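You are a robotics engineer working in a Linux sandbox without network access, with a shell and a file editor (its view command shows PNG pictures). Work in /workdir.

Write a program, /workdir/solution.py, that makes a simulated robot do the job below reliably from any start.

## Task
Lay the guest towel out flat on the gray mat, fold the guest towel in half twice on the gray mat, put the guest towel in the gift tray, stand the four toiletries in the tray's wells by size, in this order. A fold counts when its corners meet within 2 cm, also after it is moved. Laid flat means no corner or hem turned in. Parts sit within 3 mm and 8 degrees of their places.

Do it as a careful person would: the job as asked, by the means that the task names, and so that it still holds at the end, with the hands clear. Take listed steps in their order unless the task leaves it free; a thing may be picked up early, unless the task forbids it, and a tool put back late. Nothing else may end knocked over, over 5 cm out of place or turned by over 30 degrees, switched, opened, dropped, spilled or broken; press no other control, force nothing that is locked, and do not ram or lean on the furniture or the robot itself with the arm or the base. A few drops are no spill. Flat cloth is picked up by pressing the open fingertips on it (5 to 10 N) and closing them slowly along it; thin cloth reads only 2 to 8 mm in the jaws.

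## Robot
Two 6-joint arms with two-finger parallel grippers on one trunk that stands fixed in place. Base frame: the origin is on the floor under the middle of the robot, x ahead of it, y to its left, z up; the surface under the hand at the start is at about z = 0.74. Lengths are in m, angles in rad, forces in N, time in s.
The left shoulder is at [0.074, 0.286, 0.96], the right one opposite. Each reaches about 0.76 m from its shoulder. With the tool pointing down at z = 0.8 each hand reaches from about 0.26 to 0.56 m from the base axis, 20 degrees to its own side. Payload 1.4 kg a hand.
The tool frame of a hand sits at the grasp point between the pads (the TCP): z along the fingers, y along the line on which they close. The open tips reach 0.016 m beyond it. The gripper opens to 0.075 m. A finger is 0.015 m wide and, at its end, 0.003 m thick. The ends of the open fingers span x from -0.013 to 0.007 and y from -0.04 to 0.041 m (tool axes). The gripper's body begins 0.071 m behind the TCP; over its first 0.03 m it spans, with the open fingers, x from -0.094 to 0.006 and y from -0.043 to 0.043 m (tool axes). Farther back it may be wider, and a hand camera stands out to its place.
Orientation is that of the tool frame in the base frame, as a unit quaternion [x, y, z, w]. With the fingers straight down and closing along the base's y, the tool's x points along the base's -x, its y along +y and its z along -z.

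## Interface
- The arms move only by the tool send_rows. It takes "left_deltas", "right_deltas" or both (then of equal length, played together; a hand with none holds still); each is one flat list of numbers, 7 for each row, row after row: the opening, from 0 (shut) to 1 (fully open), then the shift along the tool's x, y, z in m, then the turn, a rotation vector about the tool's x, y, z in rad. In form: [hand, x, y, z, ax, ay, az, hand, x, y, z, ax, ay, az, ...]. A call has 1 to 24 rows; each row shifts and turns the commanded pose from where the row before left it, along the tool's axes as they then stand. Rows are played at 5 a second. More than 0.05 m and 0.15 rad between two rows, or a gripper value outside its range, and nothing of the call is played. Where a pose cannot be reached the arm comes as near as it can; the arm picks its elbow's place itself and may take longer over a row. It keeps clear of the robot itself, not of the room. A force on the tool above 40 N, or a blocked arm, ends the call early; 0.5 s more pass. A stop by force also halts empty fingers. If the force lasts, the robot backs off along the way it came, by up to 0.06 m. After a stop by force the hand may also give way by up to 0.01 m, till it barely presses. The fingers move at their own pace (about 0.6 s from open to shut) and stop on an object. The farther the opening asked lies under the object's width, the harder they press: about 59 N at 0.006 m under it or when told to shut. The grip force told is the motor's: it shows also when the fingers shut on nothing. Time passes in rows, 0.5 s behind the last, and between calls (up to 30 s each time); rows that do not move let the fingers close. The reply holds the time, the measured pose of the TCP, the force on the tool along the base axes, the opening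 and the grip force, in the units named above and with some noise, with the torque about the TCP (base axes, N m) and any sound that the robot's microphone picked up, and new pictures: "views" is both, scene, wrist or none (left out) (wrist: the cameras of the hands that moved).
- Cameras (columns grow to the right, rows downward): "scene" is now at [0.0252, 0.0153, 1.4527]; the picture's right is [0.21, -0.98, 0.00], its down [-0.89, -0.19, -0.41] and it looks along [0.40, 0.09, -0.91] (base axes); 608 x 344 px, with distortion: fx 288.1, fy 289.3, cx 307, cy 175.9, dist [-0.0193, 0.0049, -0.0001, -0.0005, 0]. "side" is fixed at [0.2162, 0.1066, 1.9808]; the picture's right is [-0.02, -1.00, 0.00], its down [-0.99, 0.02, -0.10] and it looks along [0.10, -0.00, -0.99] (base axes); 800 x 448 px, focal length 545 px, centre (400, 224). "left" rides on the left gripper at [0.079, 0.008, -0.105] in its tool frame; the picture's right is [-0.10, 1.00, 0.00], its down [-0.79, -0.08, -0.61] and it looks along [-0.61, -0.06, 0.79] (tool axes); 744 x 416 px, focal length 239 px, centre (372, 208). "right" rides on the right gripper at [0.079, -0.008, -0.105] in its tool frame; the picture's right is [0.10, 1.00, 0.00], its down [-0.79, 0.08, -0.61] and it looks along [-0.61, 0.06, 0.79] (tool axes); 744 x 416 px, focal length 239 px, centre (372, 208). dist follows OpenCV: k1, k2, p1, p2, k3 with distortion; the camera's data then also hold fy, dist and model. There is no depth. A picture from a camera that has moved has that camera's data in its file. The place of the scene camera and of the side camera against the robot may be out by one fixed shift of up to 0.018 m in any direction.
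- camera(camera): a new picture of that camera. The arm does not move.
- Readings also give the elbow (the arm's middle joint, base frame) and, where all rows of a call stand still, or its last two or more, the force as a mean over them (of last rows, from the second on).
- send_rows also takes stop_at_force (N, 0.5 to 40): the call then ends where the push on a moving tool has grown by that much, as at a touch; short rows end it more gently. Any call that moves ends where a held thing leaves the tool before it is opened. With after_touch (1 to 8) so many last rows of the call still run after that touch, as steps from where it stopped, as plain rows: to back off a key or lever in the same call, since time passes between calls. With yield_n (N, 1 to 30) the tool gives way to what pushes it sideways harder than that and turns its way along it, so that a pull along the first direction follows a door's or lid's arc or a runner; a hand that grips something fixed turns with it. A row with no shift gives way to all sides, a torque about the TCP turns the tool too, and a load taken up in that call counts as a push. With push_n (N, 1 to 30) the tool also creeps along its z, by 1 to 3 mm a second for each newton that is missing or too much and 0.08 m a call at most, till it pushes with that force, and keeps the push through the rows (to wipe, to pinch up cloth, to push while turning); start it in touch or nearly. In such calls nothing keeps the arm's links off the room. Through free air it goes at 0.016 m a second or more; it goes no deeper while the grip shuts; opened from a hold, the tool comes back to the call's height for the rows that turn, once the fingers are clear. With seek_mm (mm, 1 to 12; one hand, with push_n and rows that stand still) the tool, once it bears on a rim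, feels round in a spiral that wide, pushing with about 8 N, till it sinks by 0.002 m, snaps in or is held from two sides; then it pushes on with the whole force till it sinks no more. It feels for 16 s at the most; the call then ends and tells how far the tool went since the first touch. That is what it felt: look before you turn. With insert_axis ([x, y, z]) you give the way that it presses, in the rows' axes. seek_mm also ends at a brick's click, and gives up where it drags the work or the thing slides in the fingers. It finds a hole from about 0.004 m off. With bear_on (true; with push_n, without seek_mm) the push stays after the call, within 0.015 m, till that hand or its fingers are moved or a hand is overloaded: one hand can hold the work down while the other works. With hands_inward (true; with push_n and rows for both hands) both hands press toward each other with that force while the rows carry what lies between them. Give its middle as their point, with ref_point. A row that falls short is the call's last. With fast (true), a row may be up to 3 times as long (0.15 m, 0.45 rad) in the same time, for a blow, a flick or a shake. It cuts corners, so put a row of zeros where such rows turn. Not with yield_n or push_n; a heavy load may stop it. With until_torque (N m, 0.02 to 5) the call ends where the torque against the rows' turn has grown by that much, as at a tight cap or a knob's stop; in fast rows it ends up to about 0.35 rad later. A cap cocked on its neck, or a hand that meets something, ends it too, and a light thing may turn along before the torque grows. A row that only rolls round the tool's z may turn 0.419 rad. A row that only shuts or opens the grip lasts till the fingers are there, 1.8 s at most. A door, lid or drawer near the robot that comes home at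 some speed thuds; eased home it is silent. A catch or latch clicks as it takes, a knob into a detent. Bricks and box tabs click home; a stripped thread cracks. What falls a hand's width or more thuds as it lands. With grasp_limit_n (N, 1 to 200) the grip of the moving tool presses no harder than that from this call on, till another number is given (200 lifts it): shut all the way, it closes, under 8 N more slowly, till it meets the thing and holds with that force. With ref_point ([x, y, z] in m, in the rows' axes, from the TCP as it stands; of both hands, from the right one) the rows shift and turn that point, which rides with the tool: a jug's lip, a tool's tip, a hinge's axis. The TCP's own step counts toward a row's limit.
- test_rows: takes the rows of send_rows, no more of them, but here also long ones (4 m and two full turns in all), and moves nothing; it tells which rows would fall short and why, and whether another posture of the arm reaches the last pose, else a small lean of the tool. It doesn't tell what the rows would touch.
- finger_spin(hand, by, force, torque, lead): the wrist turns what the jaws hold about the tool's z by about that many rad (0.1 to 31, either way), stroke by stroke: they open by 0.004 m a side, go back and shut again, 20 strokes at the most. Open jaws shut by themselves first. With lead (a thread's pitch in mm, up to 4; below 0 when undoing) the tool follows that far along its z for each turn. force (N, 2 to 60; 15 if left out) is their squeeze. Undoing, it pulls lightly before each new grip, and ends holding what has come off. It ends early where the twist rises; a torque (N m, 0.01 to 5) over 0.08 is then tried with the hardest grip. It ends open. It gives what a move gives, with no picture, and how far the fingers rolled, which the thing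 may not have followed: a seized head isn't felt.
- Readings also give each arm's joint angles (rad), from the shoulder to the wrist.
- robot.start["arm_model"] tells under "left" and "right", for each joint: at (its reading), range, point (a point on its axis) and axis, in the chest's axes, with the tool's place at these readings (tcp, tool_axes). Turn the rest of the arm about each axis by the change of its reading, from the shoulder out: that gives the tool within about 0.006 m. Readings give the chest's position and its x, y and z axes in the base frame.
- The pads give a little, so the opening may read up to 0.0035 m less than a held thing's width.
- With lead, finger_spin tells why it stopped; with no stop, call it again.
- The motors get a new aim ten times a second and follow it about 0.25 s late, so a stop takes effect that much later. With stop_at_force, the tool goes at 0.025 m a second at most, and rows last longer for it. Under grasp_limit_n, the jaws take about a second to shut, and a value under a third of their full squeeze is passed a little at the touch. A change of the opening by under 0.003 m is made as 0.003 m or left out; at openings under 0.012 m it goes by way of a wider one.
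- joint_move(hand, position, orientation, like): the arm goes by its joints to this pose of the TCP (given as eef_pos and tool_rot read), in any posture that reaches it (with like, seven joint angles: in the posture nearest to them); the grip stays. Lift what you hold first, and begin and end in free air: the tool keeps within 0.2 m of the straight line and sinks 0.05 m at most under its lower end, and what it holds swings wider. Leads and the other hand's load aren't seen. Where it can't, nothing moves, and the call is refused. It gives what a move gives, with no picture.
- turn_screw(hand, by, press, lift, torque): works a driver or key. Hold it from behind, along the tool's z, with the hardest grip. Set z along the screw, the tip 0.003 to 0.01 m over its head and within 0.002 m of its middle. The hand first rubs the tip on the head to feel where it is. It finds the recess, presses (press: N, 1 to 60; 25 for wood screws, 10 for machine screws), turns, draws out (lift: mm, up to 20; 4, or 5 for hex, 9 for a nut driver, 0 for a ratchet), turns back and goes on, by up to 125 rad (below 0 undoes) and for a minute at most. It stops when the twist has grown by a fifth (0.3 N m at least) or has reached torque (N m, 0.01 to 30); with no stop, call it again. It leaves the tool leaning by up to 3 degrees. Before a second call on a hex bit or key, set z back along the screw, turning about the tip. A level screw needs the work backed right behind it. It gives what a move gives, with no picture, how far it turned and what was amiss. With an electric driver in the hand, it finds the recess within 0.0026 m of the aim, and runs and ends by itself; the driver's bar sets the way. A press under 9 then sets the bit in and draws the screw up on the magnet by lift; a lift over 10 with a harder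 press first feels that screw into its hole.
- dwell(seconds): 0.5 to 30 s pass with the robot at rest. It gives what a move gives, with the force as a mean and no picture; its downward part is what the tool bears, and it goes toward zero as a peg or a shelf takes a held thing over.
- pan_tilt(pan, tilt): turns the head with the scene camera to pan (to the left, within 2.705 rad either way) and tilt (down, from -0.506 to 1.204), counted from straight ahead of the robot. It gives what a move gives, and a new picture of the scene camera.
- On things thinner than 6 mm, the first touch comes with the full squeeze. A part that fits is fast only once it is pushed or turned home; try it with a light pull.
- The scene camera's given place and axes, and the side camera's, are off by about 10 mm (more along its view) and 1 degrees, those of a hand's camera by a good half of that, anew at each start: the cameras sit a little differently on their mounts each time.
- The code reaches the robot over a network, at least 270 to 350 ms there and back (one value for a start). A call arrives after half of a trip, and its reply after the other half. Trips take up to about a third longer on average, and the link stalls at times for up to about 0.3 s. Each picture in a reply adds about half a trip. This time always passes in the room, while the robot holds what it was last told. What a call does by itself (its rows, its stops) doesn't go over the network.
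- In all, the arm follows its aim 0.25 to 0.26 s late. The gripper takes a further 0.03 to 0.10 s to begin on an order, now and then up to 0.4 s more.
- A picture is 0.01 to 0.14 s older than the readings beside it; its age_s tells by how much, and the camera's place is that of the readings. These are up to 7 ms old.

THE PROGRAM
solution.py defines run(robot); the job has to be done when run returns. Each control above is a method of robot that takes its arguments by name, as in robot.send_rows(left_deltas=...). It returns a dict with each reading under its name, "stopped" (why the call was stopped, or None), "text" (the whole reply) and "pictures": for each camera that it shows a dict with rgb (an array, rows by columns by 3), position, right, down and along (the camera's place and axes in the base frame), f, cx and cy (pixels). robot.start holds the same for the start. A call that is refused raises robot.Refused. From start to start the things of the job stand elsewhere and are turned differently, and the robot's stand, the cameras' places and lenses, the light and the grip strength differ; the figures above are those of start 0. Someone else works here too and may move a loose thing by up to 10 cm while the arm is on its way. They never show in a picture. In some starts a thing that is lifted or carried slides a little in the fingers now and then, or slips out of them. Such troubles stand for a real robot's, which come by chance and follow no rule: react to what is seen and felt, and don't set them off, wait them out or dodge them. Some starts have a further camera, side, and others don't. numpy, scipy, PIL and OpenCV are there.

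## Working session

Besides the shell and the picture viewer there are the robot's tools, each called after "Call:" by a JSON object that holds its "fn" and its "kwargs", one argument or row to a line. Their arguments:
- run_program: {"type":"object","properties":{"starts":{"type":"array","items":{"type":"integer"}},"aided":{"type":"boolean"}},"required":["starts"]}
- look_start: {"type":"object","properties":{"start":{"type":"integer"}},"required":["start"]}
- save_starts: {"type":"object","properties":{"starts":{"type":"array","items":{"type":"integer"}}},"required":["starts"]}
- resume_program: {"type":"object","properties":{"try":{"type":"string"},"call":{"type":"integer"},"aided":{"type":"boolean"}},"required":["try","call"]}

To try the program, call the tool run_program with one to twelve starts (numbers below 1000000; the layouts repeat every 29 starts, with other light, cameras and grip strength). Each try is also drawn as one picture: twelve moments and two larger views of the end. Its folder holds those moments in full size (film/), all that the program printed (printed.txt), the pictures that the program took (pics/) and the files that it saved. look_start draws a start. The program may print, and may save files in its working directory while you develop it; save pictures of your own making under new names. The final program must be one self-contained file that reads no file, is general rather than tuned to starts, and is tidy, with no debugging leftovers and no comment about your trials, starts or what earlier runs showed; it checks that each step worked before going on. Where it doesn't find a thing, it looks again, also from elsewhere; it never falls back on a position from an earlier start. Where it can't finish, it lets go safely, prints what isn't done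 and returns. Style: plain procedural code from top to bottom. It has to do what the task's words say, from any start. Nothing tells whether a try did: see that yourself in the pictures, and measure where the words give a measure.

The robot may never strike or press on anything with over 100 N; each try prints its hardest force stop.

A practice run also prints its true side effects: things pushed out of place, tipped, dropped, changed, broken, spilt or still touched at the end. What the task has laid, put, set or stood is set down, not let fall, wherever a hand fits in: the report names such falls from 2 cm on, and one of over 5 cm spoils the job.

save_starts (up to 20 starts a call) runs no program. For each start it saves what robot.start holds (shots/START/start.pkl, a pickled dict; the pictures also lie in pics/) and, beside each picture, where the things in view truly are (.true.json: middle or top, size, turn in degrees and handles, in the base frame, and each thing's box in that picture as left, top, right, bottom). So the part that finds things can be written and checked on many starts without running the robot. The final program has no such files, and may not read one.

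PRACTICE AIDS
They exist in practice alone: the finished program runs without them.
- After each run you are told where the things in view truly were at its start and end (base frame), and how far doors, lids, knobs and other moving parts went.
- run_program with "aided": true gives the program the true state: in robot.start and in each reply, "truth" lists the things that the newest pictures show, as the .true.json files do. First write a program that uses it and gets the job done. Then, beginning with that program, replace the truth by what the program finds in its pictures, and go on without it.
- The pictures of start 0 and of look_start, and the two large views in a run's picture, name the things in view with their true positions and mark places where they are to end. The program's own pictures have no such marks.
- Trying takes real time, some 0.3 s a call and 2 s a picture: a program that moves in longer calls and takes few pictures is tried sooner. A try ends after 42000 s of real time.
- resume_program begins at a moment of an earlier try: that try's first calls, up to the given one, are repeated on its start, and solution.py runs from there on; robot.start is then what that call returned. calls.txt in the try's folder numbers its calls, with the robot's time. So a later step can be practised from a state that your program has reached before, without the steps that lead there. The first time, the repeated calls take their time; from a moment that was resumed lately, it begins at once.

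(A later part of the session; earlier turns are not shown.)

Call:
{"fn": "run_program", "kwargs": {
  "starts": [3132,3164,3195,3227,3258,3290,3321,3352,3384,3415,3447,3478],
  "aided": true
}}

```text
start 3132: the program ran to its end; ended at 637 s after 237 calls; force stops 0; side effects: none; picture: runs/032_start3132/film.png
truly, at the start (base frame, m): guest towel middle [0.393, 0.382, 0.761], its own corners [[0.353, 0.488, 0.743], [0.325, 0.331, 0.743], [0.294, 0.279, 0.743], [0.407, 0.476, 0.787]], 31% lying open; gray mat top [0.371, 0.19, 0.74], turned -90.0 degrees; gift tray top [0.401, -0.074, 0.755], turned -90.0 degrees; gift tray middle [0.401, -0.11, 0.762], turned -90.0 degrees; hand cream pot middle [0.233, -0.092, 0.774], turned -90.0 degrees; rose oil vial middle [0.233, -0.218, 0.785], turned -90.0 degrees; bath salts tube middle [0.244, -0.005, 0.779], turned 74.0 degrees; balm stick middle [0.233, -0.16, 0.783], turned -90.0 degrees; black prep board middle [0.361, -0.11, 0.745], turned -90.0 degrees
truly, at the end (base frame, m): guest towel middle [0.417, -0.085, 0.769], its own corners [[0.331, -0.148, 0.77], [0.32, -0.136, 0.769], [0.318, -0.131, 0.76], [0.319, -0.118, 0.758]], 26% lying open; gray mat top [0.371, 0.19, 0.74], turned -90.0 degrees; gift tray top [0.401, -0.074, 0.755], turned -90.0 degrees; gift tray middle [0.401, -0.11, 0.762], turned -90.0 degrees; hand cream pot middle [0.483, -0.195, 0.779], turned -135.0 degrees; rose oil vial middle [0.42, -0.196, 0.79], turned -138.0 degrees; bath salts tube middle [0.362, -0.196, 0.784], turned 29.0 degrees; balm stick middle [0.309, -0.197, 0.788], turned -116.0 degrees; black prep board middle [0.361, -0.11, 0.745], turned -90.0 degrees
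Done.

start 3164: the program ran to its end; ended at 1012 s after 397 calls; force stops 0; side effects: none; picture: runs/032_start3164/film.png
truly, at the start (base frame, m): guest towel middle [0.443, 0.432, 0.761], its own corners [[0.403, 0.538, 0.743], [0.375, 0.381, 0.743], [0.344, 0.329, 0.743], [0.457, 0.526, 0.787]], 31% lying open; gray mat top [0.421, 0.24, 0.74], turned -90.0 degrees; gift tray top [0.452, -0.006, 0.755], turned -87.0 degrees; gift tray middle [0.454, -0.042, 0.762], turned -87.0 degrees; hand cream pot middle [0.285, -0.033, 0.774], turned -87.0 degrees; rose oil vial middle [0.292, -0.159, 0.785], turned -87.0 degrees; bath salts tube middle [0.281, 0.047, 0.779], turned -87.0 degrees; balm stick middle [0.298, -0.115, 0.783], turned 85.0 degrees; black prep board middle [0.414, -0.044, 0.745], turned -87.0 degrees
truly, at the end (base frame, m): guest towel middle [0.294, 0.403, 0.757], its own corners [[0.329, 0.411, 0.743], [0.342, 0.279, 0.75], [0.393, 0.319, 0.743], [0.338, 0.365, 0.743]], 34% lying open; gray mat top [0.421, 0.24, 0.74], turned -90.0 degrees; gift tray top [0.452, -0.006, 0.755], turned -87.0 degrees; gift tray middle [0.454, -0.042, 0.762], turned -87.0 degrees; hand cream pot middle [0.285, -0.033, 0.774], turned -87.0 degrees; rose oil vial middle [0.292, -0.159, 0.785], turned -87.0 degrees; bath salts tube middle [0.281, 0.047, 0.779], turned -87.0 degrees; balm stick middle [0.298, -0.115, 0.783], turned 85.0 degrees
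Not done: the towel isn't folded and in the tray, and the toiletries aren't in their wells

start 3195: the program ran to its end; ended at 1155 s after 444 calls; force stops 0; side effects: none; picture: runs/032_start3195/film.png
truly, at the start (base frame, m): guest towel middle [0.443, 0.482, 0.761], its own corners [[0.403, 0.588, 0.743], [0.375, 0.432, 0.743], [0.344, 0.379, 0.743], [0.457, 0.576, 0.787]], 31% lying open; gray mat top [0.421, 0.29, 0.74], turned -90.0 degrees; gift tray top [0.447, 0.031, 0.755], turned -90.0 degrees; gift tray middle [0.447, -0.005, 0.762], turned -90.0 degrees; hand cream pot middle [0.279, 0.012, 0.774], turned -90.0 degrees; rose oil vial middle [0.28, -0.114, 0.785], turned -90.0 degrees; bath salts tube middle [0.279, 0.092, 0.779], turned -90.0 degrees; balm stick middle [0.28, -0.056, 0.783], turned -90.0 degrees; black prep board middle [0.407, -0.005, 0.745], turned -90.0 degrees
truly, at the end (base frame, m): guest towel middle [0.479, 0.024, 0.775], its own corners [[0.362, -0.024, 0.758], [0.365, -0.035, 0.769], [0.477, 0.011, 0.758], [0.393, -0.02, 0.758]], 26% lying open; gray mat top [0.421, 0.29, 0.74], turned -90.0 degrees; gift tray top [0.447, 0.031, 0.755], turned -90.0 degrees; gift tray middle [0.447, -0.005, 0.762], turned -90.0 degrees; hand cream pot middle [0.531, -0.09, 0.779], turned -119.0 degrees; rose oil vial middle [0.469, -0.091, 0.79], turned -116.0 degrees; bath salts tube middle [0.409, -0.091, 0.784], turned -119.0 degrees; balm stick middle [0.28, -0.056, 0.783], turned -90.0 degrees
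Not done: the folded towel's corners don't meet, the vial isn't in its well, the balm isn't in its well

start 3227: the program ran to its end; ended at 563 s after 218 calls; force stops 0; side effects: none; picture: runs/032_start3227/film.png
truly, at the start (base frame, m): guest towel middle [0.393, 0.482, 0.761], its own corners [[0.353, 0.588, 0.743], [0.325, 0.432, 0.743], [0.294, 0.379, 0.743], [0.407, 0.576, 0.787]], 31% lying open; gray mat top [0.371, 0.29, 0.74], turned -90.0 degrees; gift tray top [0.401, 0.026, 0.755], turned -90.0 degrees; gift tray middle [0.401, -0.01, 0.762], turned -90.0 degrees; hand cream pot middle [0.233, 0.008, 0.774], turned -90.0 degrees; rose oil vial middle [0.233, -0.118, 0.785], turned -90.0 degrees; bath salts tube middle [0.233, 0.088, 0.779], turned -90.0 degrees; balm stick middle [0.233, -0.06, 0.783], turned -90.0 degrees; black prep board middle [0.361, -0.01, 0.745], turned -90.0 degrees
truly, at the end (base frame, m): guest towel middle [0.419, 0.016, 0.77], its own corners [[0.325, -0.043, 0.773], [0.32, -0.034, 0.766], [0.322, -0.029, 0.761], [0.329, -0.019, 0.758]], 26% lying open; gray mat top [0.371, 0.29, 0.74], turned -90.0 degrees; gift tray top [0.401, 0.026, 0.755], turned -90.0 degrees; gift tray middle [0.401, -0.01, 0.762], turned -90.0 degrees; hand cream pot middle [0.483, -0.095, 0.779], turned 151.0 degrees; rose oil vial middle [0.421, -0.095, 0.79], turned -135.0 degrees; bath salts tube middle [0.363, -0.096, 0.784], turned -119.0 degrees; balm stick middle [0.309, -0.095, 0.788], turned -150.0 degrees
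Done.

start 3258: the program ran to its end; ended at 1031 s after 395 calls; force stops 1, the hardest at 48 N; side effects: none; picture: runs/032_start3258/film.png
truly, at the start (base frame, m): guest towel middle [0.393, 0.432, 0.761], its own corners [[0.353, 0.538, 0.743], [0.325, 0.382, 0.743], [0.294, 0.329, 0.743], [0.407, 0.526, 0.787]], 31% lying open; gray mat top [0.371, 0.24, 0.74], turned -90.0 degrees; gift tray top [0.505, 0.07, 0.755], turned 178.0 degrees; gift tray middle [0.469, 0.071, 0.762], turned 178.0 degrees; hand cream pot middle [0.255, 0.001, 0.774], turned -89.0 degrees; rose oil vial middle [0.258, -0.125, 0.785], turned -89.0 degrees; bath salts tube middle [0.358, -0.121, 0.779], turned 92.0 degrees; balm stick middle [0.284, 0.064, 0.783], turned 167.0 degrees; black prep board middle [0.383, -0.014, 0.745], turned -89.0 degrees
truly, at the end (base frame, m): guest towel middle [0.385, 0.346, 0.753], its own corners [[0.29, 0.31, 0.749], [0.295, 0.287, 0.75], [0.284, 0.312, 0.743], [0.29, 0.328, 0.749]], 27% lying open; gray mat top [0.371, 0.24, 0.74], turned -90.0 degrees; gift tray top [0.505, 0.069, 0.755], turned 178.0 degrees; gift tray middle [0.469, 0.071, 0.762], turned 178.0 degrees; hand cream pot middle [0.255, 0.001, 0.774], turned -89.0 degrees; rose oil vial middle [0.258, -0.125, 0.785], turned -89.0 degrees; bath salts tube middle [0.358, -0.121, 0.779], turned 92.0 degrees; balm stick middle [0.284, 0.064, 0.783], turned 167.0 degrees
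Not done: the towel isn't folded and in the tray, and the toiletries aren't in their wells

start 3290: the program ran to its end; ended at 1011 s after 561 calls; force stops 1, the hardest at 40 N; side effects: none; picture: runs/032_start3290/film.png
truly, at the start (base frame, m): guest towel middle [0.393, 0.432, 0.761], its own corners [[0.353, 0.538, 0.743], [0.325, 0.382, 0.743], [0.294, 0.329, 0.743], [0.407, 0.526, 0.787]], 31% lying open; gray mat top [0.371, 0.24, 0.74], turned -90.0 degrees; gift tray top [0.401, -0.024, 0.755], turned -90.0 degrees; gift tray middle [0.401, -0.06, 0.762], turned -90.0 degrees; hand cream pot middle [0.233, -0.042, 0.774], turned -90.0 degrees; rose oil vial middle [0.241, -0.23, 0.754], turned -1.0 degrees; bath salts tube middle [0.233, 0.038, 0.779], turned -90.0 degrees; balm stick middle [0.243, -0.102, 0.783], turned 125.0 degrees; black prep board middle [0.361, -0.06, 0.745], turned -90.0 degrees
truly, at the end (base frame, m): guest towel middle [0.357, 0.309, 0.744], its own corners [[0.497, 0.486, 0.743], [0.25, 0.498, 0.751], [0.215, 0.131, 0.745], [0.46, 0.114, 0.743]], 99% lying open; gray mat top [0.371, 0.24, 0.74], turned -90.0 degrees; gift tray top [0.401, -0.024, 0.755], turned -90.0 degrees; gift tray middle [0.401, -0.06, 0.762], turned -90.0 degrees; hand cream pot middle [0.233, -0.042, 0.774], turned -90.0 degrees; rose oil vial middle [0.241, -0.23, 0.754], turned -1.0 degrees; bath salts tube middle [0.233, 0.038, 0.779], turned -90.0 degrees; balm stick middle [0.243, -0.102, 0.783], turned 125.0 degrees
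Not done: the towel isn't folded and in the tray, and the toiletries aren't in their wells

start 3321: the program ran to its end; ended at 1022 s after 400 calls; force stops 0; side effects: none; picture: runs/032_start3321/film.png
truly, at the start (base frame, m): guest towel middle [0.493, 0.532, 0.761], its own corners [[0.453, 0.638, 0.743], [0.425, 0.481, 0.743], [0.394, 0.429, 0.743], [0.507, 0.626, 0.787]], 31% lying open; gray mat top [0.471, 0.34, 0.74], turned -90.0 degrees; gift tray top [0.501, 0.076, 0.755], turned -90.0 degrees; gift tray middle [0.501, 0.04, 0.762], turned -90.0 degrees; hand cream pot middle [0.333, 0.058, 0.774], turned -90.0 degrees; rose oil vial middle [0.333, -0.068, 0.785], turned -90.0 degrees; bath salts tube middle [0.333, 0.138, 0.779], turned -90.0 degrees; balm stick middle [0.335, -0.02, 0.783], turned 11.0 degrees; black prep board middle [0.461, 0.04, 0.745], turned -90.0 degrees
truly, at the end (base frame, m): guest towel middle [0.376, 0.383, 0.752], its own corners [[0.436, 0.225, 0.749], [0.427, 0.211, 0.745], [0.426, 0.557, 0.743], [0.363, 0.587, 0.772]], 42% lying open; gray mat top [0.471, 0.34, 0.74], turned -90.0 degrees; gift tray top [0.501, 0.076, 0.755], turned -90.0 degrees; gift tray middle [0.501, 0.04, 0.762], turned -90.0 degrees; hand cream pot middle [0.333, 0.058, 0.774], turned -90.0 degrees; rose oil vial middle [0.333, -0.068, 0.785], turned -90.0 degrees; bath salts tube middle [0.333, 0.138, 0.779], turned -90.0 degrees; balm stick middle [0.335, -0.02, 0.783], turned 11.0 degrees
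Not done: the towel isn't folded and in the tray, and the toiletries aren't in their wells

start 3352: the program ran to its end; ended at 1028 s after 412 calls; force stops 0; side effects: none; picture: runs/032_start3352/film.png
truly, at the start (base frame, m): guest towel middle [0.493, 0.432, 0.761], its own corners [[0.453, 0.538, 0.743], [0.425, 0.381, 0.743], [0.394, 0.329, 0.743], [0.507, 0.526, 0.787]], 31% lying open; gray mat top [0.471, 0.24, 0.74], turned -90.0 degrees; gift tray top [0.494, -0.022, 0.755], turned -90.0 degrees; gift tray middle [0.494, -0.058, 0.762], turned -90.0 degrees; hand cream pot middle [0.326, -0.04, 0.774], turned -90.0 degrees; rose oil vial middle [0.343, -0.172, 0.785], turned 101.0 degrees; bath salts tube middle [0.326, 0.04, 0.779], turned -90.0 degrees; balm stick middle [0.327, -0.108, 0.783], turned -90.0 degrees; black prep board middle [0.454, -0.058, 0.745], turned -90.0 degrees
truly, at the end (base frame, m): guest towel middle [0.368, 0.325, 0.746], its own corners [[0.473, 0.512, 0.746], [0.324, 0.515, 0.754], [0.345, 0.139, 0.749], [0.48, 0.139, 0.744]], 77% lying open; gray mat top [0.471, 0.24, 0.74], turned -90.0 degrees; gift tray top [0.495, -0.022, 0.755], turned -90.0 degrees; gift tray middle [0.495, -0.058, 0.762], turned -90.0 degrees; hand cream pot middle [0.327, -0.04, 0.774], turned -90.0 degrees; rose oil vial middle [0.343, -0.172, 0.785], turned 101.0 degrees; bath salts tube middle [0.326, 0.04, 0.779], turned -90.0 degrees; balm stick middle [0.327, -0.108, 0.783], turned -90.0 degrees
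Not done: the towel isn't folded and in the tray, and the toiletries aren't in their wells

start 3384: the program ran to its end; ended at 1171 s after 447 calls; force stops 0; side effects: none; picture: runs/032_start3384/film.png
truly, at the start (base frame, m): guest towel middle [0.493, 0.432, 0.761], its own corners [[0.453, 0.538, 0.743], [0.425, 0.382, 0.743], [0.394, 0.329, 0.743], [0.507, 0.526, 0.787]], 31% lying open; gray mat top [0.471, 0.24, 0.74], turned -90.0 degrees; gift tray top [0.501, -0.024, 0.755], turned -90.0 degrees; gift tray middle [0.501, -0.06, 0.762], turned -90.0 degrees; hand cream pot middle [0.333, -0.042, 0.774], turned -90.0 degrees; rose oil vial middle [0.332, -0.243, 0.754], turned -1.0 degrees; bath salts tube middle [0.333, 0.038, 0.779], turned -90.0 degrees; balm stick middle [0.333, -0.11, 0.783], turned -90.0 degrees; black prep board middle [0.461, -0.06, 0.745], turned -90.0 degrees
truly, at the end (base frame, m): guest towel middle [0.533, -0.031, 0.773], its own corners [[0.424, -0.057, 0.763], [0.423, -0.073, 0.76], [0.444, -0.044, 0.758], [0.44, -0.05, 0.762]], 26% lying open; gray mat top [0.471, 0.24, 0.74], turned -90.0 degrees; gift tray top [0.501, -0.024, 0.755], turned -90.0 degrees; gift tray middle [0.501, -0.06, 0.762], turned -90.0 degrees; hand cream pot middle [0.585, -0.145, 0.779], turned -134.0 degrees; rose oil vial middle [0.327, 0.116, 0.775], turned 116.0 degrees; bath salts tube middle [0.463, -0.146, 0.784], turned -119.0 degrees; balm stick middle [0.333, -0.11, 0.783], turned -90.0 degrees
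Not done: the folded towel's corners don't meet, the vial isn't in its well, the balm isn't in its well

start 3415: the program ran to its end; ended at 532 s after 206 calls; force stops 0; side effects: none; picture: runs/032_start3415/film.png
truly, at the start (base frame, m): guest towel middle [0.443, 0.332, 0.761], its own corners [[0.403, 0.438, 0.743], [0.375, 0.281, 0.743], [0.344, 0.229, 0.743], [0.457, 0.426, 0.787]], 31% lying open; gray mat top [0.421, 0.14, 0.74], turned -90.0 degrees; gift tray top [0.531, -0.049, 0.755], turned -90.0 degrees; gift tray middle [0.531, -0.085, 0.762], turned -90.0 degrees; hand cream pot middle [0.29, -0.138, 0.774], turned -89.0 degrees; rose oil vial middle [0.292, -0.264, 0.785], turned -89.0 degrees; bath salts tube middle [0.292, -0.035, 0.779], turned 78.0 degrees; balm stick middle [0.291, -0.206, 0.783], turned -89.0 degrees; black prep board middle [0.418, -0.154, 0.745], turned -89.0 degrees
truly, at the end (base frame, m): guest towel middle [0.548, -0.057, 0.77], its own corners [[0.441, -0.1, 0.758], [0.442, -0.073, 0.763], [0.451, -0.074, 0.76], [0.453, -0.08, 0.758]], 27% lying open; gray mat top [0.421, 0.14, 0.74], turned -90.0 degrees; gift tray top [0.531, -0.049, 0.755], turned -90.0 degrees; gift tray middle [0.531, -0.085, 0.762], turned -90.0 degrees; hand cream pot middle [0.614, -0.171, 0.779], turned -132.0 degrees; rose oil vial middle [0.551, -0.17, 0.79], turned -103.0 degrees; bath salts tube middle [0.492, -0.171, 0.784], turned 48.0 degrees; balm stick middle [0.44, -0.17, 0.788], turned -88.0 degrees; black prep board middle [0.418, -0.154, 0.745], turned -89.0 degrees
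Done.

start 3447: the program ran to its end; ended at 1040 s after 394 calls; force stops 1, the hardest at 48 N; side effects: none; picture: runs/032_start3447/film.png
truly, at the start (base frame, m): guest towel middle [0.393, 0.432, 0.761], its own corners [[0.353, 0.538, 0.743], [0.325, 0.381, 0.743], [0.294, 0.329, 0.743], [0.407, 0.526, 0.787]], 31% lying open; gray mat top [0.371, 0.24, 0.74], turned -90.0 degrees; gift tray top [0.487, 0.047, 0.755], turned -155.0 degrees; gift tray middle [0.454, 0.032, 0.762], turned -155.0 degrees; hand cream pot middle [0.233, -0.042, 0.774], turned -90.0 degrees; rose oil vial middle [0.335, -0.23, 0.755], turned 2.0 degrees; bath salts tube middle [0.233, 0.038, 0.779], turned -90.0 degrees; balm stick middle [0.289, -0.234, 0.751], turned -1.0 degrees; black prep board middle [0.361, -0.06, 0.745], turned -90.0 degrees
truly, at the end (base frame, m): guest towel middle [0.304, 0.474, 0.748], its own corners [[0.431, 0.545, 0.743], [0.25, 0.668, 0.745], [0.436, 0.403, 0.745], [0.223, 0.264, 0.743]], 56% lying open; gray mat top [0.371, 0.24, 0.74], turned -90.0 degrees; gift tray top [0.487, 0.046, 0.755], turned -156.0 degrees; gift tray middle [0.454, 0.031, 0.762], turned -156.0 degrees; hand cream pot middle [0.233, -0.042, 0.774], turned -90.0 degrees; rose oil vial middle [0.337, -0.23, 0.754], turned 2.0 degrees; bath salts tube middle [0.233, 0.038, 0.779], turned -90.0 degrees; balm stick middle [0.289, -0.234, 0.751], turned -1.0 degrees
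Not done: the towel isn't folded and in the tray, and the toiletries aren't in their wells

start 3478: the program ran to its end; ended at 1033 s after 401 calls; force stops 0; side effects: none; picture: runs/032_start3478/film.png
truly, at the start (base frame, m): guest towel middle [0.443, 0.482, 0.761], its own corners [[0.403, 0.588, 0.743], [0.375, 0.432, 0.743], [0.344, 0.379, 0.743], [0.457, 0.576, 0.787]], 31% lying open; gray mat top [0.421, 0.29, 0.74], turned -90.0 degrees; gift tray top [0.451, 0.026, 0.755], turned -90.0 degrees; gift tray middle [0.451, -0.01, 0.762], turned -90.0 degrees; hand cream pot middle [0.283, 0.008, 0.774], turned -90.0 degrees; rose oil vial middle [0.283, -0.118, 0.785], turned -90.0 degrees; bath salts tube middle [0.283, 0.088, 0.779], turned -90.0 degrees; balm stick middle [0.299, -0.075, 0.783], turned -122.0 degrees; black prep board middle [0.411, -0.01, 0.745], turned -90.0 degrees
truly, at the end (base frame, m): guest towel middle [0.326, 0.363, 0.75], its own corners [[0.249, 0.52, 0.743], [0.495, 0.504, 0.762], [0.304, 0.345, 0.743], [0.249, 0.158, 0.768]], 54% lying open; gray mat top [0.421, 0.29, 0.74], turned -90.0 degrees; gift tray top [0.451, 0.026, 0.755], turned -90.0 degrees; gift tray middle [0.451, -0.01, 0.762], turned -90.0 degrees; hand cream pot middle [0.283, 0.008, 0.774], turned -90.0 degrees; rose oil vial middle [0.283, -0.118, 0.785], turned -90.0 degrees; bath salts tube middle [0.283, 0.088, 0.779], turned -90.0 degrees; balm stick middle [0.299, -0.075, 0.783], turned -122.0 degrees
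Not done: the towel isn't folded and in the tray, and the toiletries aren't in their wells
```

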